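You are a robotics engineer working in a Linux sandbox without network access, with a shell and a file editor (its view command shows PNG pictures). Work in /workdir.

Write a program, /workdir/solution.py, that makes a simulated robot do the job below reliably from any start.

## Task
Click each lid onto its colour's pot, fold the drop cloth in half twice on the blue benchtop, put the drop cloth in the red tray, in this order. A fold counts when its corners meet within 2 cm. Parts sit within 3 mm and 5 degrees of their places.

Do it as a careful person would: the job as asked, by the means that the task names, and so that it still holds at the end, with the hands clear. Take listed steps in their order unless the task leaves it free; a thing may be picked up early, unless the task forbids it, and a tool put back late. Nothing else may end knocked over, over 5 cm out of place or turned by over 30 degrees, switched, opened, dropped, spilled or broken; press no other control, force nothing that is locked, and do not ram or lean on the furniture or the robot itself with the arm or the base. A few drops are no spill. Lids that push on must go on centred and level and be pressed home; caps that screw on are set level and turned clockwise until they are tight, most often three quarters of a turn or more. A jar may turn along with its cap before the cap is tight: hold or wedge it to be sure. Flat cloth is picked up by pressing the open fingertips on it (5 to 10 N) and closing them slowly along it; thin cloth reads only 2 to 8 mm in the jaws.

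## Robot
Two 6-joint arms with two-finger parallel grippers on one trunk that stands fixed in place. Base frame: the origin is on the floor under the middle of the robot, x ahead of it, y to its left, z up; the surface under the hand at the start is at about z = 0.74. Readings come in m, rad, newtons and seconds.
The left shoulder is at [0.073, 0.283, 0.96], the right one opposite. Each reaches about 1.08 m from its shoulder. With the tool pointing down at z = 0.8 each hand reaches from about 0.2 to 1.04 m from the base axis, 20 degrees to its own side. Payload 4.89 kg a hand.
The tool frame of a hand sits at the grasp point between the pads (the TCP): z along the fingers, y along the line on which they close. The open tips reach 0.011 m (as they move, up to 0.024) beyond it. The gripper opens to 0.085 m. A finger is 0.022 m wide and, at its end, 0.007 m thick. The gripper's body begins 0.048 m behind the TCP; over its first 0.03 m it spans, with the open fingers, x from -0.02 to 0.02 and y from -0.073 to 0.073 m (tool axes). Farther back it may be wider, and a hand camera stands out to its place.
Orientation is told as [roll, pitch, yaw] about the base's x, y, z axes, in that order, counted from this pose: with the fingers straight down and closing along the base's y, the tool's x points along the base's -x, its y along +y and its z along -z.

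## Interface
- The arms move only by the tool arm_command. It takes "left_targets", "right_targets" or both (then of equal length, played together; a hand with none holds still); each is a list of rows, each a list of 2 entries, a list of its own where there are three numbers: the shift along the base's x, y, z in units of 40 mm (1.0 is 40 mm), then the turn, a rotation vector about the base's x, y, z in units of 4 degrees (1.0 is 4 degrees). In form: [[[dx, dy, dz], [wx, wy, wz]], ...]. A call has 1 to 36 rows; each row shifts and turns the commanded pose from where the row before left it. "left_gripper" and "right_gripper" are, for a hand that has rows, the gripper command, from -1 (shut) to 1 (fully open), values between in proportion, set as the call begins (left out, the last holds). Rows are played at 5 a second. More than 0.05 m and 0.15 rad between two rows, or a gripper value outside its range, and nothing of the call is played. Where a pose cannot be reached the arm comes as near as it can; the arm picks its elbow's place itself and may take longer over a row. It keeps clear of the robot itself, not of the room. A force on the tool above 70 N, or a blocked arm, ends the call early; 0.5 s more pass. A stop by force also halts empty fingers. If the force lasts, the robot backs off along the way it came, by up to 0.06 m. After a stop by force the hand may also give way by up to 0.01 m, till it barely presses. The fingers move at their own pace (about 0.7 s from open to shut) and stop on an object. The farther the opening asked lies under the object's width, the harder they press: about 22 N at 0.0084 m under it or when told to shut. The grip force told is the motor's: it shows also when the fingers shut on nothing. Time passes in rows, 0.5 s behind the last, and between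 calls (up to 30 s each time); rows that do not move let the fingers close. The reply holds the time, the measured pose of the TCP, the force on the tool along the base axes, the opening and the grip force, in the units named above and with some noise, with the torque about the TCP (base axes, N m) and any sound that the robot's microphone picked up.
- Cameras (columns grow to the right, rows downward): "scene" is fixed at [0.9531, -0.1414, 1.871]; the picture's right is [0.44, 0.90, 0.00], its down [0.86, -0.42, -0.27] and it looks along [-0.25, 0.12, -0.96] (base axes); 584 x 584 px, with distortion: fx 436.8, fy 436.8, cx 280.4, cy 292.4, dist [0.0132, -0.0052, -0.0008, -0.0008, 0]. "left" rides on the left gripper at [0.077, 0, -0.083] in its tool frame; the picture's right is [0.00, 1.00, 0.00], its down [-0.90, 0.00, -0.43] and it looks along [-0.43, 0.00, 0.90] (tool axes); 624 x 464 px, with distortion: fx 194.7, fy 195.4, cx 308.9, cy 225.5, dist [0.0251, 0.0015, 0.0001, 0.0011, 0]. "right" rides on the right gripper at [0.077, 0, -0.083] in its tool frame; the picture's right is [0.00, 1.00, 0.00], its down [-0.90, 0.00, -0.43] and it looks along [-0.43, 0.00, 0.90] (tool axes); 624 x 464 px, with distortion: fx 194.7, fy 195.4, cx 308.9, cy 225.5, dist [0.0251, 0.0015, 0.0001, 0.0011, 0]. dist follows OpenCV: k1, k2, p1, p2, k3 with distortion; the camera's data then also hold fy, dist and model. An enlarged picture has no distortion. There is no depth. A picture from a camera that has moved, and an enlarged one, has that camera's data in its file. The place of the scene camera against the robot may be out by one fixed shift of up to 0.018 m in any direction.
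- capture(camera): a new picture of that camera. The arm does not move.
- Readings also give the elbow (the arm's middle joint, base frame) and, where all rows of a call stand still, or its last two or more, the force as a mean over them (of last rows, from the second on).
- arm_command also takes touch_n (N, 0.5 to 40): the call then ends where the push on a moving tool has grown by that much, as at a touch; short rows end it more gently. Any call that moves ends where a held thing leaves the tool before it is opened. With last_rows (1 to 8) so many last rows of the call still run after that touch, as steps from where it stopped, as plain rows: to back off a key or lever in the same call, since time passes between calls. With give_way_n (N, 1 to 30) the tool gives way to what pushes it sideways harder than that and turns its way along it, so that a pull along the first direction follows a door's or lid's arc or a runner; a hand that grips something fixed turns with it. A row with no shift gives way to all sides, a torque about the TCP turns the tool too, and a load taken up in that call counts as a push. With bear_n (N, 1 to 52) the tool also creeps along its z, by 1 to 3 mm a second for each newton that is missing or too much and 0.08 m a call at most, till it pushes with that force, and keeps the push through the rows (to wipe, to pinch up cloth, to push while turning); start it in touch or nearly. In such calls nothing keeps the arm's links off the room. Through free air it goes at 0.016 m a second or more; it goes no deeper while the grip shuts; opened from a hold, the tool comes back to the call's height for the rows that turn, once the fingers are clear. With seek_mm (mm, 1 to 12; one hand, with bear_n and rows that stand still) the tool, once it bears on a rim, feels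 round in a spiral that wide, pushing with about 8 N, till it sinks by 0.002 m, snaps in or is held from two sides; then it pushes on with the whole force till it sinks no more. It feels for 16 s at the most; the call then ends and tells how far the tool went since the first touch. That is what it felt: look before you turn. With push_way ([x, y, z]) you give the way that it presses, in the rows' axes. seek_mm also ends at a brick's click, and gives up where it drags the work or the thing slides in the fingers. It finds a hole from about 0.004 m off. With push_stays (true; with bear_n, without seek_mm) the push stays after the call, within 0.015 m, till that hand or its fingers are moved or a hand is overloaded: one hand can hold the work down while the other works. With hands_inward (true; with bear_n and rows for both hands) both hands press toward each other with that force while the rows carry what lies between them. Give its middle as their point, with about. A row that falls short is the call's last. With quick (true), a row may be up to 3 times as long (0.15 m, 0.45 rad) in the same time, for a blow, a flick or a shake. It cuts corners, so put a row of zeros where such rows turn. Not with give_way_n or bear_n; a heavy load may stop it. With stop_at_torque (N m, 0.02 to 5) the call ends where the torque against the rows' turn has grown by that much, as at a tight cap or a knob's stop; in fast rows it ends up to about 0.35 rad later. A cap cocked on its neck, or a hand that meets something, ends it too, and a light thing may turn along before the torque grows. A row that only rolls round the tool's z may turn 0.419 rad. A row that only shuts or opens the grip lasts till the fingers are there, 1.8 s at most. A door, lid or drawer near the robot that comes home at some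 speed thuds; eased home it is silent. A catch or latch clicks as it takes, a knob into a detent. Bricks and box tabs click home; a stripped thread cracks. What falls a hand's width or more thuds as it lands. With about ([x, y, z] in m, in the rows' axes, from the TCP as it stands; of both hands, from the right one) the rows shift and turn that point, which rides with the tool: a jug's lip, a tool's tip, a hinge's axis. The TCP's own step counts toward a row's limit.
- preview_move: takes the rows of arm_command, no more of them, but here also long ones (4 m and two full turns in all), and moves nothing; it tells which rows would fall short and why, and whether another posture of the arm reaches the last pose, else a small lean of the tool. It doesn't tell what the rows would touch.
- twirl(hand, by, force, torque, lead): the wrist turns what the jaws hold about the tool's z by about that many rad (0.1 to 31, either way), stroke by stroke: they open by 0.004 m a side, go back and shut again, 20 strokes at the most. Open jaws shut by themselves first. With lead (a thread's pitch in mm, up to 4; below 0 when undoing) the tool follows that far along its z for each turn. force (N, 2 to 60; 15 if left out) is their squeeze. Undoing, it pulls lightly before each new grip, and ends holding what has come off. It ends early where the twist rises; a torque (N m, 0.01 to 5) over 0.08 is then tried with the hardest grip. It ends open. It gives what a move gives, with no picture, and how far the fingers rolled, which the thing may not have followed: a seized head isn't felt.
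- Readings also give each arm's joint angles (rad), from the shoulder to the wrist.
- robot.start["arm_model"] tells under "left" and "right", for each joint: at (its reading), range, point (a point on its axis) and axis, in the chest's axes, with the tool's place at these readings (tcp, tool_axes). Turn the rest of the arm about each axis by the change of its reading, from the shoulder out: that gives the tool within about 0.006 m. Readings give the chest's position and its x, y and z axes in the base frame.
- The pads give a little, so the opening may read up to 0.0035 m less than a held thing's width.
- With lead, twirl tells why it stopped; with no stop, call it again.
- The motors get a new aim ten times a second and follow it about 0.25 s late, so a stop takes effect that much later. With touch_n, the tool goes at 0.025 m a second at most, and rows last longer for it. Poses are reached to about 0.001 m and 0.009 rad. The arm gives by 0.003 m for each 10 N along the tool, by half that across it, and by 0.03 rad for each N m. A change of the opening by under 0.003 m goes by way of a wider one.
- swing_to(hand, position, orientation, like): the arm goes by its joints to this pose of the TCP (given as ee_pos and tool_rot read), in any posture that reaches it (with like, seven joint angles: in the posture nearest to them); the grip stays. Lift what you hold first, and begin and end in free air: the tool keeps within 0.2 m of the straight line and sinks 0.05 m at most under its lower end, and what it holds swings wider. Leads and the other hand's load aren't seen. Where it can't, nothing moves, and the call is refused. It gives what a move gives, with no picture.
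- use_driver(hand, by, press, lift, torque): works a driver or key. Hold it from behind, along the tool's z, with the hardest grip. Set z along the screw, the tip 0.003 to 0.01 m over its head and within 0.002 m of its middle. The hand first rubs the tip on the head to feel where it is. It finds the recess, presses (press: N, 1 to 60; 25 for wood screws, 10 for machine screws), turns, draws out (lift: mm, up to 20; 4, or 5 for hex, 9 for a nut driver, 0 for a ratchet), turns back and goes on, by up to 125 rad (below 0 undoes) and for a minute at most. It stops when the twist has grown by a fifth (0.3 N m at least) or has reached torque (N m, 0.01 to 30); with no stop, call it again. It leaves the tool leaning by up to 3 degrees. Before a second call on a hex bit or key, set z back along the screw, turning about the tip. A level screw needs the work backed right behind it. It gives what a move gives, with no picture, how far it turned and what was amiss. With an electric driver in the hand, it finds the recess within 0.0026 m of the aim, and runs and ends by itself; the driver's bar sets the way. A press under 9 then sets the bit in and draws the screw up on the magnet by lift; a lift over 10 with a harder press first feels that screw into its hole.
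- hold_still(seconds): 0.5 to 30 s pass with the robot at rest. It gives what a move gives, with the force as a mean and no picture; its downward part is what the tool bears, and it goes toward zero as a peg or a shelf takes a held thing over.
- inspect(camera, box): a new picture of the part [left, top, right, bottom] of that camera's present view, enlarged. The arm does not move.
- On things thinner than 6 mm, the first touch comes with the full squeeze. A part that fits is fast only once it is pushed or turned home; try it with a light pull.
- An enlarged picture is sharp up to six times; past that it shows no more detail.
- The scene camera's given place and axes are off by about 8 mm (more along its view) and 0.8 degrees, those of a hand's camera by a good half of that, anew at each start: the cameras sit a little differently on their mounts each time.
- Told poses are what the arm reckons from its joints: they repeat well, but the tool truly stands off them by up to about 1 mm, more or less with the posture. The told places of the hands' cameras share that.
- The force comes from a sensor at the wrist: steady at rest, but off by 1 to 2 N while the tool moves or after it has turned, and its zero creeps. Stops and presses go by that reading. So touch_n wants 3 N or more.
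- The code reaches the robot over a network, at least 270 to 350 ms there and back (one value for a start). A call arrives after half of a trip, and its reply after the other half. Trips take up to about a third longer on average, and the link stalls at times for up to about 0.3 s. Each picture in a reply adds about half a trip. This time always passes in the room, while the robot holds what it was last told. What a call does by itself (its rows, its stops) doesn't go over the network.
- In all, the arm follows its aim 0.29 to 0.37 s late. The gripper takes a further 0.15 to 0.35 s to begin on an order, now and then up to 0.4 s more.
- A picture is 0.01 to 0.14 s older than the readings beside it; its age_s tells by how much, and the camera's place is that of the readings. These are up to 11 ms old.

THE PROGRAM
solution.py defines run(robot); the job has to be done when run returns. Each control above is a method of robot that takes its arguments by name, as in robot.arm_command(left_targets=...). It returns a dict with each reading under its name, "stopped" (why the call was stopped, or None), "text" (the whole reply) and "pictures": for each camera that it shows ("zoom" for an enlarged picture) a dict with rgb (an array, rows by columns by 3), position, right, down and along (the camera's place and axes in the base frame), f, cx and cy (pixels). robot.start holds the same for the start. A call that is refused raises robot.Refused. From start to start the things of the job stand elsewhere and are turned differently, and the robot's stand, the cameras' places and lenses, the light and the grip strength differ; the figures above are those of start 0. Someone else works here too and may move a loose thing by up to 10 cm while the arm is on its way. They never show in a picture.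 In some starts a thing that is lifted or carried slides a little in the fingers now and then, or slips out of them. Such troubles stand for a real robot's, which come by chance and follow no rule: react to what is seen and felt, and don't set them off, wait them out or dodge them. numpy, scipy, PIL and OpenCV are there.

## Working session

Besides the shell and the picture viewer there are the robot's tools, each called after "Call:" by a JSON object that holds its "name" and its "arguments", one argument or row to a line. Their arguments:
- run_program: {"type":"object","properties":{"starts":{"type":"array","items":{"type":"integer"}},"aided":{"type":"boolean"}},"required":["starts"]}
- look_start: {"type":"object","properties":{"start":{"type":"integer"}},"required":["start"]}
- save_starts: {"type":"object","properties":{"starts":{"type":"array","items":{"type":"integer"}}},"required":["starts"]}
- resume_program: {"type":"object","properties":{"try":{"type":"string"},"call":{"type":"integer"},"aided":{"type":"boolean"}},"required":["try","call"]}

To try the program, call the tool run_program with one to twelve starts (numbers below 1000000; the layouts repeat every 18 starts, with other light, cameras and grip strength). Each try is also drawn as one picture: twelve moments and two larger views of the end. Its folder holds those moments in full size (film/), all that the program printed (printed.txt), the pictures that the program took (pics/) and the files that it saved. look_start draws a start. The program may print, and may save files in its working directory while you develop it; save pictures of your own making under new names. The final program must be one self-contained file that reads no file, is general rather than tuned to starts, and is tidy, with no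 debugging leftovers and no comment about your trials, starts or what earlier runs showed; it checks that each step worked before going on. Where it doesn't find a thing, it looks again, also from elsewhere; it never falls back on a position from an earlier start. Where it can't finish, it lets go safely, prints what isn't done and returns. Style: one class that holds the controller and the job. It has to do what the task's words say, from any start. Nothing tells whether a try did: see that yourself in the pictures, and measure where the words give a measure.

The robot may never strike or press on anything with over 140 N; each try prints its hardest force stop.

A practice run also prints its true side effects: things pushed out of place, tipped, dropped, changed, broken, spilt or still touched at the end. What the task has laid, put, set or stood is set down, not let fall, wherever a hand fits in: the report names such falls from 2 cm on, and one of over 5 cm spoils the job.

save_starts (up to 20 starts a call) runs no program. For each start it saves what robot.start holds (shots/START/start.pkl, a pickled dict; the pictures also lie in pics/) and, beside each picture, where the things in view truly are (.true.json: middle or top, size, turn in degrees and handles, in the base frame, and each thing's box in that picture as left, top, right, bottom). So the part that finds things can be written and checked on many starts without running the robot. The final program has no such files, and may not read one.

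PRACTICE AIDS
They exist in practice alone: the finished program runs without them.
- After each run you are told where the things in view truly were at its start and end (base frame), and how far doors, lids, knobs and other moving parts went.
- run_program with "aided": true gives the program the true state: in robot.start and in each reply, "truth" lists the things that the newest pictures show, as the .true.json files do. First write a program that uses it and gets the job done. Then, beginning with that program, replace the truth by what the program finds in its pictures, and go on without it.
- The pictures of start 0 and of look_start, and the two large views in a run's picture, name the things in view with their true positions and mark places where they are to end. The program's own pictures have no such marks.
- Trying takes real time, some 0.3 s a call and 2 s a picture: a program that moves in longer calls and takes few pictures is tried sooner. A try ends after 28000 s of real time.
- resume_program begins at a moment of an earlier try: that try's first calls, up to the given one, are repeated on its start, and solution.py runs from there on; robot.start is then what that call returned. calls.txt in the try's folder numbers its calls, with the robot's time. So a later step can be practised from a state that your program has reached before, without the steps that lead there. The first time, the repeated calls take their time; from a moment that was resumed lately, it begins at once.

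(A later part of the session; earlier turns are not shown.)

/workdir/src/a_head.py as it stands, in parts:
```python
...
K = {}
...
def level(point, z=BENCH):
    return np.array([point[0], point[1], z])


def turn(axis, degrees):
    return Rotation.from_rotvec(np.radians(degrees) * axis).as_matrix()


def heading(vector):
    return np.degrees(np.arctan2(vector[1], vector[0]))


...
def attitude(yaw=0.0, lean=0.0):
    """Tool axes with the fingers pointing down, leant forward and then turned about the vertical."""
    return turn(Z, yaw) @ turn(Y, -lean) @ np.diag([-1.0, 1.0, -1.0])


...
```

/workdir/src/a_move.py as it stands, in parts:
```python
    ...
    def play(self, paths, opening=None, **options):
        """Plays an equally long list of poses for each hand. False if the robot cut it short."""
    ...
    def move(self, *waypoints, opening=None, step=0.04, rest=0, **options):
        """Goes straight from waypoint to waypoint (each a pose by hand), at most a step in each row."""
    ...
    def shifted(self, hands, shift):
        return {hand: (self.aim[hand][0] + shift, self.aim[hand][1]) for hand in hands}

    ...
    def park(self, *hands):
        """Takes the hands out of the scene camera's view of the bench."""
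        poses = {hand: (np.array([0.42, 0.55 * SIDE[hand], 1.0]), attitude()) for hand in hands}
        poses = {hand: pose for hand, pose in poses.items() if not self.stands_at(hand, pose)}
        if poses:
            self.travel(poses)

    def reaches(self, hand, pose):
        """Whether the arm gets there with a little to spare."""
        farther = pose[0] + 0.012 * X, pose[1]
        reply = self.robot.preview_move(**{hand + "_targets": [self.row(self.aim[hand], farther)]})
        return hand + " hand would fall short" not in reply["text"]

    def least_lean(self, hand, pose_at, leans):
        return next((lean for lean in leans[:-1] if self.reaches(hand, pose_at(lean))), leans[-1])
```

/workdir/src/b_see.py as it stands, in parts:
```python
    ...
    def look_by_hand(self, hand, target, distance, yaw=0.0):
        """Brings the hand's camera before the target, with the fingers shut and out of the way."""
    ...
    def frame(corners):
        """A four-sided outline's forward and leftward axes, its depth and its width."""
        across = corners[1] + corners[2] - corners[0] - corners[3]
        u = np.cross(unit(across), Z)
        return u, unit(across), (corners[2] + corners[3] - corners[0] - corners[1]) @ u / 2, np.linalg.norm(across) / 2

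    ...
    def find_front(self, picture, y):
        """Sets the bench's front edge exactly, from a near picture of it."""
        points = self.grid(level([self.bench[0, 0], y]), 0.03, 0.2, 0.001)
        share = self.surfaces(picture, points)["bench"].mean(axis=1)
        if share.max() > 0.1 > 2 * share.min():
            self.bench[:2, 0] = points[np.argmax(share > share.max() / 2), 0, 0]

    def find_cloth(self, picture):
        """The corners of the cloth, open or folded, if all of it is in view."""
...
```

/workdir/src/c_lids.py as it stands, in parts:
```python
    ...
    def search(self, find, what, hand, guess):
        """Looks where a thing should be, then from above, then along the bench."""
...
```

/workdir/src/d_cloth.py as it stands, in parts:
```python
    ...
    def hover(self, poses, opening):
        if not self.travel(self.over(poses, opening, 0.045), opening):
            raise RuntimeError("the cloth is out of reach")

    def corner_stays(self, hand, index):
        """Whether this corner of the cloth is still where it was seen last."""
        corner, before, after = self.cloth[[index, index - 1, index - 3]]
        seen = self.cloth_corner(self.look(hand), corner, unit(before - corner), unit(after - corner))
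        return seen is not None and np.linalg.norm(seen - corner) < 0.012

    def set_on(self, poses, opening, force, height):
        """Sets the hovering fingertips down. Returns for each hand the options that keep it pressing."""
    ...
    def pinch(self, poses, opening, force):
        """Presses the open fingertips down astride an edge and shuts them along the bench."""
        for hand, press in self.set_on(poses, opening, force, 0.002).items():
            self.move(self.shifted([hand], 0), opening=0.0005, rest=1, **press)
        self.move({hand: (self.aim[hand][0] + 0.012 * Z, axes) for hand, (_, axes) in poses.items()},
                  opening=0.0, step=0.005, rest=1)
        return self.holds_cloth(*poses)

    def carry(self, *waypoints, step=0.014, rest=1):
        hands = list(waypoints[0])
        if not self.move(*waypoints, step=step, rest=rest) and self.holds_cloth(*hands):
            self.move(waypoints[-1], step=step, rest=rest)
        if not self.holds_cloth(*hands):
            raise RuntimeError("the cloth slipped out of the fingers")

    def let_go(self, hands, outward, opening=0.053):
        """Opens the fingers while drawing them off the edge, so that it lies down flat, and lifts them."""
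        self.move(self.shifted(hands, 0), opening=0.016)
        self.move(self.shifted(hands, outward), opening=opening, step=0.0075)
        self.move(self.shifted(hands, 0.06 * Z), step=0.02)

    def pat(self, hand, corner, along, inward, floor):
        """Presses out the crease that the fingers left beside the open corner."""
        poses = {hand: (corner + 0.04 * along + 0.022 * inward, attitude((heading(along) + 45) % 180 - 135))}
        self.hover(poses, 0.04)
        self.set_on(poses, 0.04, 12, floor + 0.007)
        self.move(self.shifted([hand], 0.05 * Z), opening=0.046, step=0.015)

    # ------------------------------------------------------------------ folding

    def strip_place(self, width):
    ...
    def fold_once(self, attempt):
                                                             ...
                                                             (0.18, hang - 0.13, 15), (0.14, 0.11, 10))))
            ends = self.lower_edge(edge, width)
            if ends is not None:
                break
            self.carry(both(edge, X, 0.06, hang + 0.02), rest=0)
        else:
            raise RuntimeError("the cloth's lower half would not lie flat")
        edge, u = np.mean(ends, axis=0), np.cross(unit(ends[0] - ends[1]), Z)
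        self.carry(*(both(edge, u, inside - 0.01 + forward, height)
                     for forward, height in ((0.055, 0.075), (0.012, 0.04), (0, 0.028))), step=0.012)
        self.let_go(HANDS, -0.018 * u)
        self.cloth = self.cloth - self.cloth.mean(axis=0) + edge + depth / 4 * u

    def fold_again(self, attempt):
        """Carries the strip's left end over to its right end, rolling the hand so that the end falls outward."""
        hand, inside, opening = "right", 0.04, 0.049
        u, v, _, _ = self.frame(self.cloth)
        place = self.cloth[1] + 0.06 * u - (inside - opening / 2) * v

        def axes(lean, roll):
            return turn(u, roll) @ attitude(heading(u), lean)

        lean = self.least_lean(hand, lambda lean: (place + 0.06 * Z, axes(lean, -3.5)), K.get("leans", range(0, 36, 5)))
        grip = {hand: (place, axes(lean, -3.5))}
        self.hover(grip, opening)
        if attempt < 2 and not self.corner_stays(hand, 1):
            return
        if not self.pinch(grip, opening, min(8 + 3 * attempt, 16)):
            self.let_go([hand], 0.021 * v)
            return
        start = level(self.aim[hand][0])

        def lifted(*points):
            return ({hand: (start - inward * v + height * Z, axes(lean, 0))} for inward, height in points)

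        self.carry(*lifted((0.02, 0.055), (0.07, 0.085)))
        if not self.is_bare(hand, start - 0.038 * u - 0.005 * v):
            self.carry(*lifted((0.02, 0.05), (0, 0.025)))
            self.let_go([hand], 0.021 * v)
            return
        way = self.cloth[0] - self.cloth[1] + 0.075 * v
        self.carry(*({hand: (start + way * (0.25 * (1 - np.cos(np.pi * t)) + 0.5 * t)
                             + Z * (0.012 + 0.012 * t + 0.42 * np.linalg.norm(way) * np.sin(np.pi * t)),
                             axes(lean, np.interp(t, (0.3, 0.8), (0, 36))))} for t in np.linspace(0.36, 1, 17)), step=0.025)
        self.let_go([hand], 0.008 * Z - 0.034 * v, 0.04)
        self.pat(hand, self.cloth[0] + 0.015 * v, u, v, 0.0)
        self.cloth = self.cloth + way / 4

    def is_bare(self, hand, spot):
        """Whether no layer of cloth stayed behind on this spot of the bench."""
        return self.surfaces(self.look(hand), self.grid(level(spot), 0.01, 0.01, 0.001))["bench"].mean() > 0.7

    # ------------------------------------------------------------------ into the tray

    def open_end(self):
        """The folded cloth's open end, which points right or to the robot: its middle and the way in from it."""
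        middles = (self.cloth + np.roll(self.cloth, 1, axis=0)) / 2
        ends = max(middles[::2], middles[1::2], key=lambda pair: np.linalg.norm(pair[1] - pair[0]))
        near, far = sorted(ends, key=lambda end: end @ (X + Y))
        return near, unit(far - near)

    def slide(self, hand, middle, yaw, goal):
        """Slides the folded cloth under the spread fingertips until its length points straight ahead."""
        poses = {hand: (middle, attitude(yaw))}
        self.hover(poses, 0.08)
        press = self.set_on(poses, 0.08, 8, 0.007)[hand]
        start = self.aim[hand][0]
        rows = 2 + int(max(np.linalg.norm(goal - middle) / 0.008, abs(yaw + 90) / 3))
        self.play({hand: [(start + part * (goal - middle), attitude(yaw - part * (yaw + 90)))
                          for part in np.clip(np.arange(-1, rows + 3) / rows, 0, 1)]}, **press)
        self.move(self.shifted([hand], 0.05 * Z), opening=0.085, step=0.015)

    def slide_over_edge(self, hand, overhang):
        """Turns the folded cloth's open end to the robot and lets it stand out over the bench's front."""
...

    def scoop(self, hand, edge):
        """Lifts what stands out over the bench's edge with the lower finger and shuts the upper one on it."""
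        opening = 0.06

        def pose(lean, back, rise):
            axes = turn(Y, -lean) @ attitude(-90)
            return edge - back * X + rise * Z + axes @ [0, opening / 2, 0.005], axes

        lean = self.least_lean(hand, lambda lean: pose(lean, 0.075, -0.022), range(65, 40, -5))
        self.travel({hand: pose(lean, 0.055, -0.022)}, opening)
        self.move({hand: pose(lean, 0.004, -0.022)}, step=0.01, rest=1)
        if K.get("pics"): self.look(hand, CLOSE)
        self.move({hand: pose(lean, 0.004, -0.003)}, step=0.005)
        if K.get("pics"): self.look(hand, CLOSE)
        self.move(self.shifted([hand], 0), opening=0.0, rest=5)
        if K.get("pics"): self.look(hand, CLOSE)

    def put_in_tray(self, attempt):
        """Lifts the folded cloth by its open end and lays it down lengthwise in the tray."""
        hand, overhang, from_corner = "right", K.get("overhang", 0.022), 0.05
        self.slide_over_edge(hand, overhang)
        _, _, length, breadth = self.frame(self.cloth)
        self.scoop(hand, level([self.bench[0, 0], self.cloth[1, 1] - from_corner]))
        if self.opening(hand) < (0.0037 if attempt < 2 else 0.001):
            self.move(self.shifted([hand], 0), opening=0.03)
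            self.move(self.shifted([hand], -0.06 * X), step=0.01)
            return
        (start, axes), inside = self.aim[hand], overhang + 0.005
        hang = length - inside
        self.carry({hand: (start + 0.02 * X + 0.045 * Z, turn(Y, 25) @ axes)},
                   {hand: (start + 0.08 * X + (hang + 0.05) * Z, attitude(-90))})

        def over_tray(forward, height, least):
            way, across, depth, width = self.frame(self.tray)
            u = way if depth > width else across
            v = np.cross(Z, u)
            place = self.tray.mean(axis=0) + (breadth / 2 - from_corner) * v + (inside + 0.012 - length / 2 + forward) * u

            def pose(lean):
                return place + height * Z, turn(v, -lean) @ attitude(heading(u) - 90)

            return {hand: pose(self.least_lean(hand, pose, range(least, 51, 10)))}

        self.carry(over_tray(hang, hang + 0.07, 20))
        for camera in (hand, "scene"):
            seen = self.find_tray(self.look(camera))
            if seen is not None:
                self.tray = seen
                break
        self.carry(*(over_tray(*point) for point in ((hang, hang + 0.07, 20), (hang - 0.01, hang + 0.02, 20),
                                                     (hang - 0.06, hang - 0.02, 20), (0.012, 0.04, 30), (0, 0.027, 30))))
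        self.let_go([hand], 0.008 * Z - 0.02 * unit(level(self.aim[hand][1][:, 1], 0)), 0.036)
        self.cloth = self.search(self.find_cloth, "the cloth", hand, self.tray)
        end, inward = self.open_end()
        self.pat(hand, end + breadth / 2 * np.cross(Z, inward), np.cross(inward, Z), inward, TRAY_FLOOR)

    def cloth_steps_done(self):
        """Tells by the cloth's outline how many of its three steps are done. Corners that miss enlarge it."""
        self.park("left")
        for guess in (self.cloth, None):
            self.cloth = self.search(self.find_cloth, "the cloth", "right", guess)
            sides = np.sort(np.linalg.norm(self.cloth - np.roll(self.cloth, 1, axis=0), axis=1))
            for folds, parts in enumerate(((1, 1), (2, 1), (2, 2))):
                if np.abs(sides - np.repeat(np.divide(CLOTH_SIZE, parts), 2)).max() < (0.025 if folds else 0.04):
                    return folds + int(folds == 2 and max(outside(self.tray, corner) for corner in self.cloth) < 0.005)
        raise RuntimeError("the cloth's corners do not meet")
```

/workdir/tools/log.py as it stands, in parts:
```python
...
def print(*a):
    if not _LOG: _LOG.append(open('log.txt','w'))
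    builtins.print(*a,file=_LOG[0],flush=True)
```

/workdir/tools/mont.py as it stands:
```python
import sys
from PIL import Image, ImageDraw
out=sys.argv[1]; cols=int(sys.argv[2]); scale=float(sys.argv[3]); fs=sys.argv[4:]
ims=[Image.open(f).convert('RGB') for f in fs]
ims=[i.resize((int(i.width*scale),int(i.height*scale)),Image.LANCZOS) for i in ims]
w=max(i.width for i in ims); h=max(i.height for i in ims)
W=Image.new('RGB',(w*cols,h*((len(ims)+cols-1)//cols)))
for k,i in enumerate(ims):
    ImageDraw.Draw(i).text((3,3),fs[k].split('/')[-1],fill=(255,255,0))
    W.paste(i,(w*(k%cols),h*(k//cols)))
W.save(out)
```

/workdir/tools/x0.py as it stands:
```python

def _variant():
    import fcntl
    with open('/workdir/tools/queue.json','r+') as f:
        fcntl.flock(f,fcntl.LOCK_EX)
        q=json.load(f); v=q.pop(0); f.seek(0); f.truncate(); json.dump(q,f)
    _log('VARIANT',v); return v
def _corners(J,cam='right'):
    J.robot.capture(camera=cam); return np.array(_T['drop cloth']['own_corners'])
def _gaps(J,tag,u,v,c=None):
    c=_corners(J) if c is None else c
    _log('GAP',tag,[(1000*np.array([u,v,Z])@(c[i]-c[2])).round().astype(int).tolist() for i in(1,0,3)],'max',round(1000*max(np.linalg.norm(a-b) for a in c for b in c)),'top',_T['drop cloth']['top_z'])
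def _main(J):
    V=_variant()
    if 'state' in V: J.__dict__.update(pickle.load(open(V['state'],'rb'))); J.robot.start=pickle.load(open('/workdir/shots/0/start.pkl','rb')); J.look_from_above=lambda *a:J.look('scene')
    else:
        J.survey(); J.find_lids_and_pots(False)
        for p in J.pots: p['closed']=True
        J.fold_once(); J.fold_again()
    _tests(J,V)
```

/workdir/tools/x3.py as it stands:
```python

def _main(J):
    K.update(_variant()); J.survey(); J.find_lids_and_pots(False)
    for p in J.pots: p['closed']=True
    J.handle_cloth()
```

View /tmp/m.png

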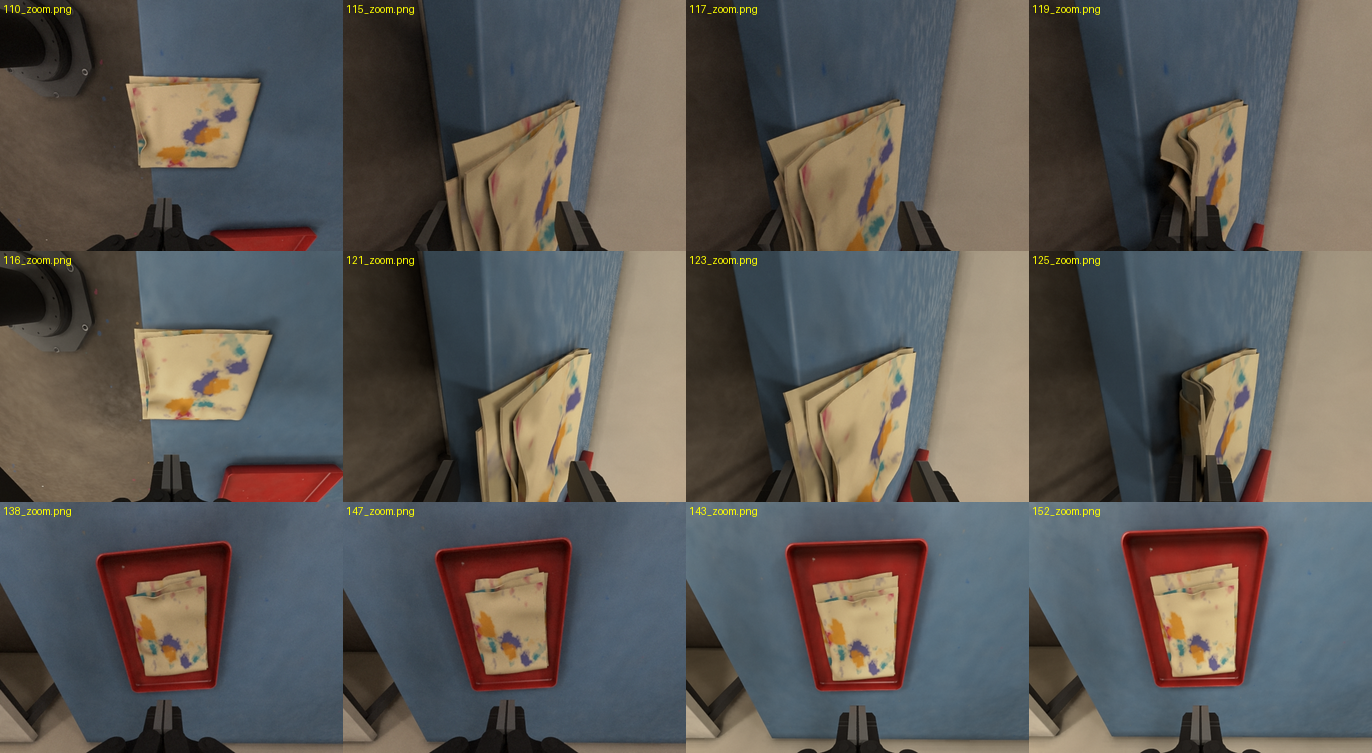

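```bash
cd /workdir && python3 - <<'E'
s=open('src/d_cloth.py').read()
def rep(a,b):
    global s
    assert s.count(a)==1,(s.count(a),a); s=s.replace(a,b)
rep("inside - 0.01 + forward","inside + 0.001 + forward")
rep("((0.055, 0.075), (0.012, 0.04), (0, 0.028))","((0.048, 0.075), (0.008, 0.04), (0, 0.028))")
a=s.index("    def fold_again"); b=s.index("    def is_bare")
s=s[:a]+'''    def fold_again(self, attempt):
        """Carries the strip's left end over to its right end, rolling the hand so that the end falls outward."""
        inside, from_corner, opening, roll = 0.04, 0.06, 0.049, 36
        u, v, depth, _ = self.frame(self.cloth)
        place = self.cloth[1] + from_corner * u - (inside - opening / 2) * v

        def rolled(degrees):
            return turn(u, degrees) @ attitude(heading(u))

        hand = self.hand_for((place + 0.05 * Z, rolled(-3.5)))
        goal = self.cloth[0] + from_corner * u + 0.02 * v + 0.09 * Z
        lacking = self.first_in_reach(hand, lambda shift: (goal + shift * Y, rolled(roll)), np.arange(0, 0.28, 0.03))
        if lacking:
            self.slide(hand, self.cloth[1] + depth / 2 * u - 0.12 * v, heading(u), (lacking + 0.01) * Y, 0)
            return
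        grip = {hand: (place, rolled(-3.5))}
        self.hover(grip, opening)
        if attempt < 3 and not self.corner_stays(hand, 1):
            return
        if not self.pinch(grip, opening, 8 + 2 * attempt):
            self.let_go([hand], 0.021 * v)
            return
        start = level(self.aim[hand][0])

        def lifted(*points):
            return ({hand: (start - inward * v + height * Z, rolled(0))} for inward, height in points)

        self.carry(*lifted((0.02, 0.055), (0.07, 0.085)))
        if not self.is_bare(hand, start - 0.038 * u - 0.005 * v):
            self.carry(*lifted((0.02, 0.05), (0, 0.025)))
            self.let_go([hand], 0.021 * v)
            return
        self.cloth = self.cloth + 0.015 * v                 # the shutting fingers draw the strip along
        way = self.cloth[0] - self.cloth[1] + 0.072 * v
        self.carry(*({hand: (start + way * (0.25 * (1 - np.cos(np.pi * t)) + 0.5 * t)
                             + Z * (0.012 + 0.012 * t + 0.42 * np.linalg.norm(way) * np.sin(np.pi * t)),
                             rolled(np.interp(t, (0.3, 0.8), (0, roll))))} for t in np.linspace(0.36, 1, 17)), step=0.025)
        self.let_go([hand], 0.008 * Z - 0.034 * v, 0.04)
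        self.pat(hand, self.cloth[0], u, v, 0.0)
        self.cloth = self.cloth + way / 4

'''+s[b:]
a=s.index("    def slide(self"); b=s.index("    def scoop")
s=s[:a]+'''    def slide_over_edge(self, overhang):
        """Turns the folded cloth's open end to the robot and lets it stand out over the bench's front."""
        end, inward = self.open_end()
        y = np.clip(self.cloth[:, 1].mean() + 0.02 * inward[1], -0.16, 0.0)
        for _ in range(4):
            middle, goal = end + 0.09 * inward, level([self.bench[0, 0] - overhang + 0.09, y])
            hand = self.hand_for((middle + 0.06 * Z, attitude(heading(inward) - 90)))
            self.slide(hand, middle, heading(inward) - 90, goal - middle, -heading(inward))
            picture = self.look_by_hand(hand, [self.bench[0, 0] + 0.04, y], 0.3, -90)
            self.find_front(picture, y)
            seen = self.find_cloth(picture)
            self.cloth = self.search(self.find_cloth, "the cloth", hand, None) if seen is None else seen
            end, inward = self.open_end()
            if abs(self.bench[0, 0] - overhang - end[0]) < 0.004 and abs(heading(inward)) < 4:
                return
        raise RuntimeError("the folded cloth would not slide to the bench's edge")

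'''+s[b:]
rep('''    # ------------------------------------------------------------------ folding
''','''    def slide(self, hand, place, yaw, shift, twist):
        """Shifts and turns the cloth, with all its layers, under the spread fingertips."""
        poses = {hand: (place, attitude(yaw))}
        self.hover(poses, 0.08)
        press = self.set_on(poses, 0.08, 8, 0.007)[hand]
        start = self.aim[hand][0]
        rows = 2 + int(max(np.linalg.norm(shift) / 0.008, abs(twist) / 3.2))
        self.play({hand: [(start + part * shift, attitude(yaw + part * twist))
                          for part in np.clip(np.arange(-1, rows + 3) / rows, 0, 1)]}, **press)
        self.move(self.shifted([hand], 0.05 * Z), opening=0.085, step=0.015)
        self.cloth = self.cloth + shift

    # ------------------------------------------------------------------ folding
''')
rep('''K.get("overhang", 0.022), 0.05
        self.slide_over_edge(hand, overhang)
''','''K.get("overhang", 0.02), 0.05
        self.slide_over_edge(overhang)
        self.park("left")
        HL, LL, EL = K.get("lay", (30, 55, 45))
''')
rep('''(start + 0.02 * X + 0.045 * Z, turn(Y, 25) @ axes)},
                   {hand: (start + 0.08 * X + (hang + 0.05) * Z, attitude(-90))})''','''(start + 0.02 * X + 0.045 * Z, turn(Y, -(65 * 0.6 + HL * 0.4)) @ attitude(-90))},
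                   {hand: (start + 0.08 * X + (hang + 0.05) * Z, turn(Y, -HL) @ attitude(-90))})''')
rep("range(least, 51, 10)","range(least, 66, 10)")
rep("self.carry(over_tray(hang, hang + 0.07, 20))","self.carry(over_tray(hang, hang + 0.07, max(20, HL)))")
rep('''((hang, hang + 0.07, 20), (hang - 0.01, hang + 0.02, 20),
                                                     (hang - 0.06, hang - 0.02, 20), (0.012, 0.04, 30), (0, 0.027, 30))''','''((hang, hang + 0.07, LL), (hang - 0.01, hang + 0.02, LL),
                                                     (hang - 0.06, hang - 0.02, LL), (0.035, 0.07, LL), (0.012, 0.04, EL), (0, 0.03, EL))''')
rep('''        self.park("left")
        for guess in (self.cloth, None):
            self.cloth = self.search(self.find_cloth, "the cloth", "right", guess)''','''        hand = self.hand_for((level([self.bench[0, 0] + 0.1, self.cloth[:, 1].mean()]) + 0.06 * Z, attitude()))
        for guess in (self.cloth, None):
            self.cloth = self.search(self.find_cloth, "the cloth", hand, guess)''')
s=s.replace('least_lean','first_in_reach')
open('src/d_cloth.py','w').write(s)
s=open('src/a_move.py').read()
a=s.index("    def least_lean")
s=s[:a]+'''    def first_in_reach(self, hand, pose_for, choices):
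        """The first of the choices whose pose the arm reaches, else the last."""
        return next((choice for choice in choices[:-1] if self.reaches(hand, pose_for(choice))), choices[-1])

    def hand_for(self, pose):
        """The right hand if it gets there, else the left. The other one makes room."""
        self.park("left")
        if self.reaches("right", pose):
            return "right"
        self.park("right")
        return "left"

'''
open('src/a_move.py','w').write(s)
for f in('src/b_see.py','src/c_lids.py'):
    s=open(f).read().replace('least_lean','first_in_reach'); open(f,'w').write(s)
import json
json.dump([{'pics':1,'lay':l} for l in ((0,60,45),(65,65,45),(30,45,45),(0,60,45),(55,55,45),(30,45,45))],open('/workdir/tools/queue.json','w'))
E
./mk tools/dev.py tools/x0.py tools/x3.py; grep -h "^7 " runs/031_start9/log.txt | cut -c1-300
```

```text
955 solution.py
7 12.2  l n24 [0.757, -0.1559, 0.9204] F[0.7, 0.9, -2.1] op 0.0000 left hand out of reach, approached as far as the arm can: row 22 (row 22: joint 3 at its end (1 is at the shoulder); short by 0.029 m and 0.035 rad) 
```

Call:
{"name": "run_program", "arguments": {
  "starts": [1,19,2,20,6,9],
  "aided": true
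}}

```text
start 1: the program ran to its end; ended at 233 s after 123 calls; force stops 0; side effects: none; picture: runs/032_start1/film.png
truly, at the start (base frame, m): red pot lid middle [0.741, 0.264, 0.746], turned 4.0 degrees; orange pot lid middle [0.611, 0.209, 0.746], turned -29.0 degrees; yellow pot lid middle [0.692, 0.331, 0.746], turned -31.0 degrees; green pot lid middle [0.667, 0.42, 0.746], turned -95.0 degrees; blue pot lid middle [0.74, 0.511, 0.746], turned -67.0 degrees; purple pot lid middle [0.765, 0.349, 0.746], turned -170.0 degrees; pink pot lid middle [0.822, 0.455, 0.746], turned 171.0 degrees; black pot lid middle [0.596, 0.325, 0.746], turned -121.0 degrees; drop cloth middle [0.79, -0.09, 0.741], its own corners [[0.638, 0.107, 0.741], [0.643, -0.29, 0.741], [0.94, -0.283, 0.741], [0.935, 0.105, 0.741]], 100% lying open; blue benchtop top [0.935, -0.05, 0.74], turned 0.0 degrees; cloth tray top [0.901, -0.447, 0.744], turned -88.0 degrees; paint pot set middle [0.865, 0.285, 0.758], turned -90.0 degrees; red tray middle [0.901, -0.447, 0.755], turned -88.0 degrees
truly, at the end (base frame, m): red pot lid middle [0.741, 0.264, 0.746], turned 4.0 degrees; orange pot lid middle [0.611, 0.209, 0.746], turned -29.0 degrees; yellow pot lid middle [0.692, 0.331, 0.746], turned -31.0 degrees; green pot lid middle [0.667, 0.42, 0.746], turned -95.0 degrees; blue pot lid middle [0.74, 0.511, 0.746], turned -67.0 degrees; purple pot lid middle [0.765, 0.349, 0.746], turned -170.0 degrees; pink pot lid middle [0.822, 0.455, 0.746], turned 171.0 degrees; black pot lid middle [0.596, 0.325, 0.746], turned -121.0 degrees; drop cloth middle [0.911, -0.437, 0.749], its own corners [[0.804, -0.387, 0.749], [0.805, -0.38, 0.746], [0.804,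 -0.382, 0.745], [0.811, -0.386, 0.752]], 26% lying open; blue benchtop top [0.935, -0.05, 0.74], turned 0.0 degrees; cloth tray top [0.901, -0.447, 0.744], turned -88.0 degrees; red tray middle [0.901, -0.447, 0.755], turned -88.0 degrees

start 19: the program ran to its end; ended at 235 s after 126 calls; force stops 0; side effects: none; picture: runs/032_start19/film.png
truly, at the start (base frame, m): red pot lid middle [0.741, 0.264, 0.746], turned 4.0 degrees; orange pot lid middle [0.611, 0.209, 0.746], turned -29.0 degrees; yellow pot lid middle [0.692, 0.331, 0.746], turned -31.0 degrees; green pot lid middle [0.667, 0.42, 0.746], turned -95.0 degrees; blue pot lid middle [0.74, 0.511, 0.746], turned -67.0 degrees; purple pot lid middle [0.765, 0.349, 0.746], turned -170.0 degrees; pink pot lid middle [0.822, 0.455, 0.746], turned 171.0 degrees; black pot lid middle [0.596, 0.325, 0.746], turned -121.0 degrees; drop cloth middle [0.79, -0.09, 0.741], its own corners [[0.638, 0.107, 0.741], [0.643, -0.29, 0.741], [0.94, -0.283, 0.741], [0.935, 0.105, 0.741]], 100% lying open; blue benchtop top [0.935, -0.05, 0.74], turned 0.0 degrees; cloth tray top [0.901, -0.447, 0.744], turned -88.0 degrees; paint pot set middle [0.865, 0.285, 0.758], turned -90.0 degrees
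truly, at the end (base frame, m): red pot lid middle [0.741, 0.264, 0.746], turned 4.0 degrees; orange pot lid middle [0.611, 0.209, 0.746], turned -29.0 degrees; yellow pot lid middle [0.692, 0.331, 0.746], turned -31.0 degrees; green pot lid middle [0.667, 0.42, 0.746], turned -95.0 degrees; blue pot lid middle [0.74, 0.511, 0.746], turned -67.0 degrees; purple pot lid middle [0.765, 0.349, 0.746], turned -170.0 degrees; pink pot lid middle [0.822, 0.455, 0.746], turned 171.0 degrees; black pot lid middle [0.596, 0.325, 0.746], turned -121.0 degrees; drop cloth middle [0.909, -0.44, 0.75], its own corners [[0.806, -0.392, 0.753], [0.807, -0.374, 0.746], [0.801, -0.381, 0.745], [0.819, -0.4, 0.759]], 26% lying open; blue benchtop top [0.935, -0.05, 0.74], turned 0.0 degrees; cloth tray top [0.901, -0.447, 0.744], turned -88.0 degrees; red tray middle [0.901, -0.447, 0.755], turned -88.0 degrees

start 2: the program ran to its end; ended at 246 s after 128 calls; force stops 0; side effects: none; picture: runs/032_start2/film.png
truly, at the start (base frame, m): red pot lid middle [0.639, 0.242, 0.746], turned -157.0 degrees; orange pot lid middle [0.628, 0.095, 0.746], turned -38.0 degrees; yellow pot lid middle [0.73, 0.422, 0.746], turned 99.0 degrees; green pot lid middle [0.717, 0.207, 0.746], turned -4.0 degrees; blue pot lid middle [0.673, 0.307, 0.746], turned 178.0 degrees; purple pot lid middle [0.757, 0.108, 0.746], turned 43.0 degrees; pink pot lid middle [0.751, 0.289, 0.746], turned -94.0 degrees; black pot lid middle [0.608, 0.177, 0.746], turned 8.0 degrees; drop cloth middle [0.8, -0.178, 0.741], its own corners [[0.637, 0.01, 0.741], [0.665, -0.386, 0.741], [0.961, -0.362, 0.741], [0.934, 0.024, 0.741]], 100% lying open; blue benchtop top [0.935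, -0.15, 0.74], turned 0.0 degrees; cloth tray top [0.89, -0.566, 0.744], turned -109.0 degrees; paint pot set middle [0.865, 0.185, 0.758], turned -90.0 degrees
truly, at the end (base frame, m): red pot lid middle [0.639, 0.242, 0.746], turned -157.0 degrees; orange pot lid middle [0.628, 0.095, 0.746], turned -38.0 degrees; yellow pot lid middle [0.73, 0.422, 0.746], turned 99.0 degrees; green pot lid middle [0.717, 0.207, 0.746], turned -4.0 degrees; blue pot lid middle [0.673, 0.307, 0.746], turned 178.0 degrees; purple pot lid middle [0.757, 0.108, 0.746], turned 43.0 degrees; pink pot lid middle [0.751, 0.289, 0.746], turned -94.0 degrees; black pot lid middle [0.608, 0.177, 0.746], turned 8.0 degrees; drop cloth middle [0.902, -0.558, 0.747], its own corners [[0.825, -0.465, 0.751], [0.831, -0.462, 0.746], [0.827, -0.466, 0.745], [0.832, -0.466, 0.753]], 26% lying open; blue benchtop top [0.935, -0.15, 0.74], turned 0.0 degrees; cloth tray top [0.89, -0.566, 0.744], turned -109.0 degrees; red tray middle [0.89, -0.566, 0.755], turned -109.0 degrees

start 20: the program ran to its end; ended at 246 s after 124 calls; force stops 0; side effects: none; picture: runs/032_start20/film.png
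truly, at the start (base frame, m): red pot lid middle [0.639, 0.242, 0.746], turned -157.0 degrees; orange pot lid middle [0.628, 0.095, 0.746], turned -38.0 degrees; yellow pot lid middle [0.73, 0.422, 0.746], turned 99.0 degrees; green pot lid middle [0.717, 0.207, 0.746], turned -4.0 degrees; blue pot lid middle [0.673, 0.307, 0.746], turned 178.0 degrees; purple pot lid middle [0.757, 0.108, 0.746], turned 43.0 degrees; pink pot lid middle [0.751, 0.289, 0.746], turned -94.0 degrees; black pot lid middle [0.608, 0.177, 0.746], turned 8.0 degrees; drop cloth middle [0.8, -0.178, 0.741], its own corners [[0.637, 0.01, 0.741], [0.665, -0.386, 0.741], [0.961, -0.362, 0.741], [0.934, 0.024, 0.741]], 100% lying open; blue benchtop top [0.935, -0.15, 0.74], turned 0.0 degrees; cloth tray top [0.89, -0.566, 0.744], turned -109.0 degrees; paint pot set middle [0.865, 0.185, 0.758], turned -90.0 degrees
truly, at the end (base frame, m): red pot lid middle [0.639, 0.242, 0.746], turned -157.0 degrees; orange pot lid middle [0.628, 0.095, 0.746], turned -38.0 degrees; yellow pot lid middle [0.73, 0.422, 0.746], turned 99.0 degrees; green pot lid middle [0.717, 0.207, 0.746], turned -4.0 degrees; blue pot lid middle [0.673, 0.307, 0.746], turned 178.0 degrees; purple pot lid middle [0.757, 0.108, 0.746], turned 43.0 degrees; pink pot lid middle [0.751, 0.289, 0.746], turned -94.0 degrees; black pot lid middle [0.608, 0.177, 0.746], turned 8.0 degrees; drop cloth middle [0.903, -0.554, 0.75], its own corners [[0.821, -0.467, 0.748], [0.822, -0.467, 0.746], [0.82, -0.471, 0.745], [0.827, -0.467, 0.751]], 25% lying open; blue benchtop top [0.935, -0.15, 0.74], turned 0.0 degrees; cloth tray top [0.89, -0.566, 0.744], turned -109.0 degrees; red tray middle [0.89, -0.566, 0.755], turned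 -109.0 degrees

start 6: the program ran to its end; ended at 243 s after 126 calls; force stops 0; side effects: none; picture: runs/032_start6/film.png
truly, at the start (base frame, m): red pot lid middle [0.958, 0.501, 0.746], turned -121.0 degrees; orange pot lid middle [0.794, 0.367, 0.746], turned 89.0 degrees; yellow pot lid middle [0.735, 0.36, 0.746], turned 92.0 degrees; green pot lid middle [0.788, 0.285, 0.746], turned -145.0 degrees; blue pot lid middle [0.789, 0.167, 0.746], turned 76.0 degrees; purple pot lid middle [0.708, 0.227, 0.746], turned -22.0 degrees; pink pot lid middle [0.785, 0.428, 0.746], turned -6.0 degrees; black pot lid middle [0.662, 0.347, 0.746], turned 48.0 degrees; drop cloth middle [0.903, -0.096, 0.741], its own corners [[0.735, 0.087, 0.741], [0.773, -0.308, 0.741], [1.069, -0.276, 0.741], [1.031, 0.11, 0.741]], 100% lying open; blue benchtop top [0.985, -0.05, 0.74], turned 0.0 degrees; cloth tray top [0.873, -0.472, 0.744], turned -88.0 degrees; paint pot set middle [0.915, 0.285, 0.758], turned -90.0 degrees
truly, at the end (base frame, m): red pot lid middle [0.958, 0.501, 0.746], turned -121.0 degrees; orange pot lid middle [0.794, 0.367, 0.746], turned 89.0 degrees; yellow pot lid middle [0.735, 0.36, 0.746], turned 92.0 degrees; green pot lid middle [0.788, 0.285, 0.746], turned -145.0 degrees; blue pot lid middle [0.789, 0.167, 0.746], turned 76.0 degrees; purple pot lid middle [0.708, 0.227, 0.746], turned -22.0 degrees; pink pot lid middle [0.785, 0.428, 0.746], turned -6.0 degrees; black pot lid middle [0.662, 0.347, 0.746], turned 48.0 degrees; drop cloth middle [0.887, -0.455, 0.747], its own corners [[0.781, -0.402, 0.749], [0.781, -0.395, 0.746], [0.782, -0.397, 0.745], [0.788, -0.399, 0.751]], 27% lying open;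 blue benchtop top [0.985, -0.05, 0.74], turned 0.0 degrees; cloth tray top [0.873, -0.472, 0.744], turned -88.0 degrees; red tray middle [0.873, -0.472, 0.755], turned -88.0 degrees

start 9: the program ran to its end; ended at 240 s after 130 calls; force stops 0; side effects: none; picture: runs/032_start9/film.png
truly, at the start (base frame, m): red pot lid middle [0.739, 0.282, 0.746], turned 44.0 degrees; orange pot lid middle [0.662, 0.086, 0.746], turned -109.0 degrees; yellow pot lid middle [0.607, 0.192, 0.746], turned 15.0 degrees; green pot lid middle [0.834, 0.391, 0.746], turned 146.0 degrees; blue pot lid middle [0.638, 0.279, 0.746], turned -44.0 degrees; purple pot lid middle [0.764, 0.169, 0.746], turned 1.0 degrees; pink pot lid middle [0.751, 0.443, 0.746], turned 40.0 degrees; black pot lid middle [0.751, 0.08, 0.746], turned -91.0 degrees; drop cloth middle [0.82, -0.191, 0.741], its own corners [[0.651, -0.009, 0.741], [0.692, -0.404, 0.741], [0.987, -0.37, 0.741], [0.947, 0.016, 0.741]], 100% lying open; blue benchtop top [0.935, -0.15, 0.74], turned 0.0 degrees; cloth tray top [0.876, -0.541, 0.744], turned -86.0 degrees; paint pot set middle [0.865, 0.185, 0.758], turned -90.0 degrees
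truly, at the end (base frame, m): red pot lid middle [0.739, 0.282, 0.746], turned 44.0 degrees; orange pot lid middle [0.662, 0.086, 0.746], turned -109.0 degrees; yellow pot lid middle [0.607, 0.192, 0.746], turned 15.0 degrees; green pot lid middle [0.834, 0.391, 0.746], turned 146.0 degrees; blue pot lid middle [0.638, 0.279, 0.746], turned -44.0 degrees; purple pot lid middle [0.764, 0.169, 0.746], turned 1.0 degrees; pink pot lid middle [0.751, 0.443, 0.746], turned 40.0 degrees; black pot lid middle [0.751, 0.08, 0.746], turned -91.0 degrees; drop cloth middle [0.886, -0.537, 0.747], its own corners [[0.781, -0.482, 0.752], [0.783, -0.474, 0.746], [0.782, -0.478, 0.745], [0.786, -0.48, 0.753]], 26% lying open; blue benchtop top [0.935, -0.15, 0.74], turned 0.0 degrees; cloth tray top [0.876, -0.541, 0.744], turned -86.0 degrees; red tray middle [0.876, -0.541, 0.755], turned -86.0 degrees
```

```bash
cd /workdir && python3 tools/tr.py 032; ./py tools/mont.py /tmp/m.png 3 0.6 $(for d in runs/032_*; do ls $d/pics/*zoom.png | tail -1; done)
```

```text
032_start1 {pics:1,lay:[0,60,45]} #0 pinch:2.3/2.9 [L 1,-5,2 R 3,3,3] #1 pinch:5.7 pat [z1 -2,3,2 5,-2,7 7,2,8] #2 [z-1 2,3,3 -2,-5,7 1,-6,10] [z2 3,3,1 -1,-5,5 3,-6,7] [z17 4,1,3 6,-1,16 9,-2,18] scoop:4.4 [z260 6,3,1 22,2,11 28,1,7] [z5 2,2,1 1,-5,4 7,-4,6] pat #3
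032_start19 {pics:1,lay:[30,45,45]} #0 pinch:2.9/2.6 [L 11,-13,19 R -2,7,2] #1 pinch:7.7 pat [z1 -5,7,1 25,-1,3 23,21,27] #2 [z-2 7,5,4 -1,-24,6 21,-22,31] [z3 8,5,-1 0,-23,4 24,-21,28] [z16 9,8,5 9,-10,17 27,-20,19] scoop:4.5 [z255 12,10,0 18,-9,7 33,-19,0] [z5 7,6,1 5,-11,6 18,-17,16] pat [z5 6,7,1 5,-11,8 18,-19,14] #3
032_start2 {pics:1,lay:[30,45,45]} #0 pinch:2.4/2.4 [L 1,-3,2 R -2,2,3] #1 pinch:5.2 pat [z1 -5,2,0 1,-8,7 1,-4,9] #2 [z1 3,6,0 -7,-1,6 -3,-1,9] [z22 2,5,-1 -3,0,12 1,0,12] scoop:4.0 [z262 4,5,-2 5,-2,11 8,-3,8] [z5 3,4,1 -3,1,6 4,0,8] pat #3
032_start20 {pics:1,lay:[0,60,45]} <7:reach> #0 pinch:2.4/2.4 [L 1,-3,2 R 2,3,3] #1 pinch:5.1 pat [z1 -3,2,1 -2,-2,4 -3,3,7] #2 [z-2 2,4,3 -2,3,5 2,4,9] [z2 3,4,0 -1,3,4 4,4,7] [z20 1,3,-1 2,5,11 5,6,11] scoop:4.0 [z262 2,1,2 17,1,9 21,1,6] [z5 2,3,1 1,4,3 8,4,6] pat #3
032_start6 {pics:1,lay:[65,65,45]} <7:reach> #0 pinch:3.0/2.2 [L 1,-5,3 R 1,2,3] #1 pinch:5.2 pat [z1 -3,2,2 2,-2,7 3,3,8] #2 [z-1 2,2,4 -2,-3,8 3,-3,10] [z1 2,2,2 -1,-3,6 3,-3,8] [z13 3,3,5 5,1,18 9,1,19] scoop:4.1 [z241 4,4,5 6,0,16 11,1,17] !find_tray [z5 -2,1,1 -2,-5,4 6,-2,7] pat #3
032_start9 {pics:1,lay:[55,55,45]} <7:reach> #0 pinch:2.4/2.4 [L 1,-5,3 R 0,3,2] #1 pinch:5.6 pat [z1 -4,3,1 4,-6,6 4,-2,9] #2 [z0 2,4,2 -7,-4,6 -3,-4,9] [z1 3,4,1 -5,-4,7 -2,-4,10] [z22 4,3,3 1,-3,13 5,-4,16] scoop:4.1 [z256 5,5,2 2,-3,11 5,-2,10] !find_tray [z5 1,4,1 -1,-4,7 4,-2,9] pat #3
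```

View /tmp/m.png

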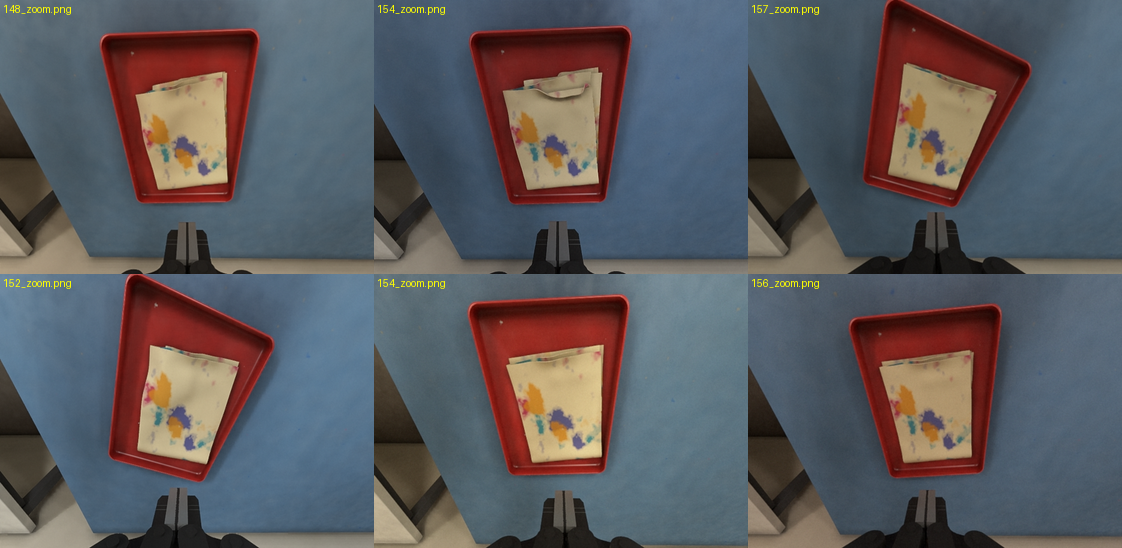

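```bash
cd /workdir && ls runs/032_start19/pics/*.png | xargs -n1 basename | tr '\n' ' '; awk '/cloth_steps_done 0/,/cloth_steps_done 1/' runs/032_start19/log.txt | cut -c1-200
```

```text
000_left.png 000_right.png 000_scene.png 002_scene.png 003_scene.png 004_zoom.png 008_zoom.png 011_zoom.png 015_zoom.png 021_zoom.png 024_zoom.png 028_zoom.png 031_scene.png 032_scene.png 033_zoom.png 034_zoom.png 038_zoom.png 042_zoom.png 046_left.png 061_zoom.png 062_zoom.png 074_zoom.png 078_right.png 087_right.png 103_zoom.png 115_zoom.png 120_zoom.png 122_zoom.png 124_zoom.png 129_right.png 144_zoom.png 154_zoom.png => cloth_steps_done 0 
36 62.7  l n18 [0.653, 0.0703, 0.808] F[0.5, -5.7, -1.8] op 0.0416 r n18 [0.6584, -0.2553, 0.8072] F[1.8, -3.6, 0.0] op 0.0416 
37 capture left CLOTH [[638, 107, 1], [643, -290, 1], [940, -283, 1], [935, 105, 1]] top 0.75
=> corner_stays True 
38 64.8  l n3 [0.653, 0.0702, 0.808] F[0.1, -5.7, -2.0] op 0.0416 r n3 [0.6585, -0.2551, 0.8073] F[1.8, -3.5, 0.0] op 0.0416 
39 66.9  l n6 [0.6531, 0.0705, 0.7652] F[0.1, -5.5, -2.1] op 0.0416 r n6 [0.6591, -0.255, 0.7646] F[1.7, -3.7, 0.1] op 0.0416 
40 68.3 {'bear_n': 5.0} l n2 [0.654, 0.0703, 0.7629] F[0.5, -4.8, 4.9] op 0.0422 
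41 69.6 {'bear_n': 7.0} r n2 [0.6598, -0.2551, 0.7636] F[2.1, -3.4, 8.0] op 0.0422 
42 71.8 {'bear_n': 5.0} l n2 [0.6545, 0.0699, 0.765] F[0.8, -6.5, 4.6] op 0.0029 
43 74.0 {'bear_n': 7.0} r n2 [0.6593, -0.2543, 0.7657] F[2.5, -2.4, 6.4] op 0.0026 
44 75.7  l n4 [0.6534, 0.0705, 0.7722] F[-0.3, -5.8, -2.7] op 0.0029 r n4 [0.6586, -0.2545, 0.7748] F[2.0, -3.0, -0.5] op 0.0026 
=> pinch True 
=> strip_place [0.614, -0.0707, 0.74] 
45 79.1  l n12 [0.672, 0.0688, 1.0487] F[-0.2, -4.5, -3.0] op 0.0029 r n12 [0.6794, -0.2524, 1.0463] F[1.6, -3.1, -0.8] op 0.0026 
46 87.2  l n36 [0.7502, 0.0907, 0.9346] F[0.0, -5.5, -2.4] op 0.0029 r n36 [0.7498, -0.2322, 0.9321] F[1.6, -3.7, 0.2] op 0.0026 
47 90.0  l n9 [0.7491, 0.09, 0.8743] F[0.7, -5.4, -1.9] op 0.0029 r n9 [0.75, -0.2313, 0.874] F[2.3, -3.5, 0.1] op 0.0026 
48 inspect left CLOTH [[744, 116, 108], [742, -253, 107], [624, -265, 1], [617, 131, 1]] top 0.864
49 inspect right CLOTH [[744, 116, 108], [742, -253, 107], [624, -265, 1], [617, 131, 1]] top 0.864
=> lower_edge [[0.615, 0.1299, 0.74], [0.622, -0.2652, 0.74]] 
50 94.8  l n14 [0.6499, 0.0935, 0.7924] F[-0.2, -5.4, -2.1] op 0.0029 r n14 [0.6563, -0.2271, 0.7927] F[2.1, -3.2, 0.6] op 0.0026 
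51 96.3  l n1 [0.6499, 0.0935, 0.7924] F[-0.6, -5.3, -2.4] op 0.0157 r n1 [0.6564, -0.2272, 0.7928] F[2.0, -3.9, 0.2] op 0.0163 
52 97.9  l n3 [0.6322, 0.0934, 0.7925] F[0.1, -6.4, -2.0] op 0.0528 r n3 [0.6391, -0.2276, 0.7924] F[1.8, -3.4, 0.3] op 0.0538 
53 99.6  l n4 [0.6324, 0.0935, 0.8526] F[-0.4, -5.7, -2.3] op 0.0528 r n4 [0.6382, -0.2276, 0.8521] F[1.6, -3.3, 0.0] op 0.0538 
=> fold_once None call 53 02:07:48
54 104.0  l n17 [0.4189, 0.5496, 1.0251] F[1.2, 0.0, -0.8] op 0.0528 
57 109.6  r n16 [0.6624, -0.0664, 1.0129] F[0.4, -0.2, 0.6] op 0.0000 
58 inspect right CLOTH [[627, 118, 20], [622, -258, 3], [624, -265, 1], [616, 131, 1]] top 0.763
=> find_cloth [[0.6251, -0.2642], [0.6114, 0.1292], [0.7614, 0.1345], [0.7761, -0.2599]] 
=> cloth_steps_done 1 
```

```bash
cd /workdir/runs/032_start19/pics && python3 - <<'E'
import cv2,numpy as np
a=cv2.imread('061_zoom.png'); b=cv2.imread('074_zoom.png'); c=cv2.imread('078_right.png'); d=cv2.imread('103_zoom.png'); e=cv2.imread('062_zoom.png')
print(a.shape,b.shape)
r=lambda x:cv2.resize(x,(520,390),interpolation=cv2.INTER_CUBIC)
cv2.imwrite('/tmp/m.png',np.vstack([np.hstack([r(a),r(b[100:280,300:540])]),np.hstack([r(c[60:330,130:490]),r(d[100:340,150:470])])]))
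E
```

```text
(458, 624, 3) (458, 624, 3)
```

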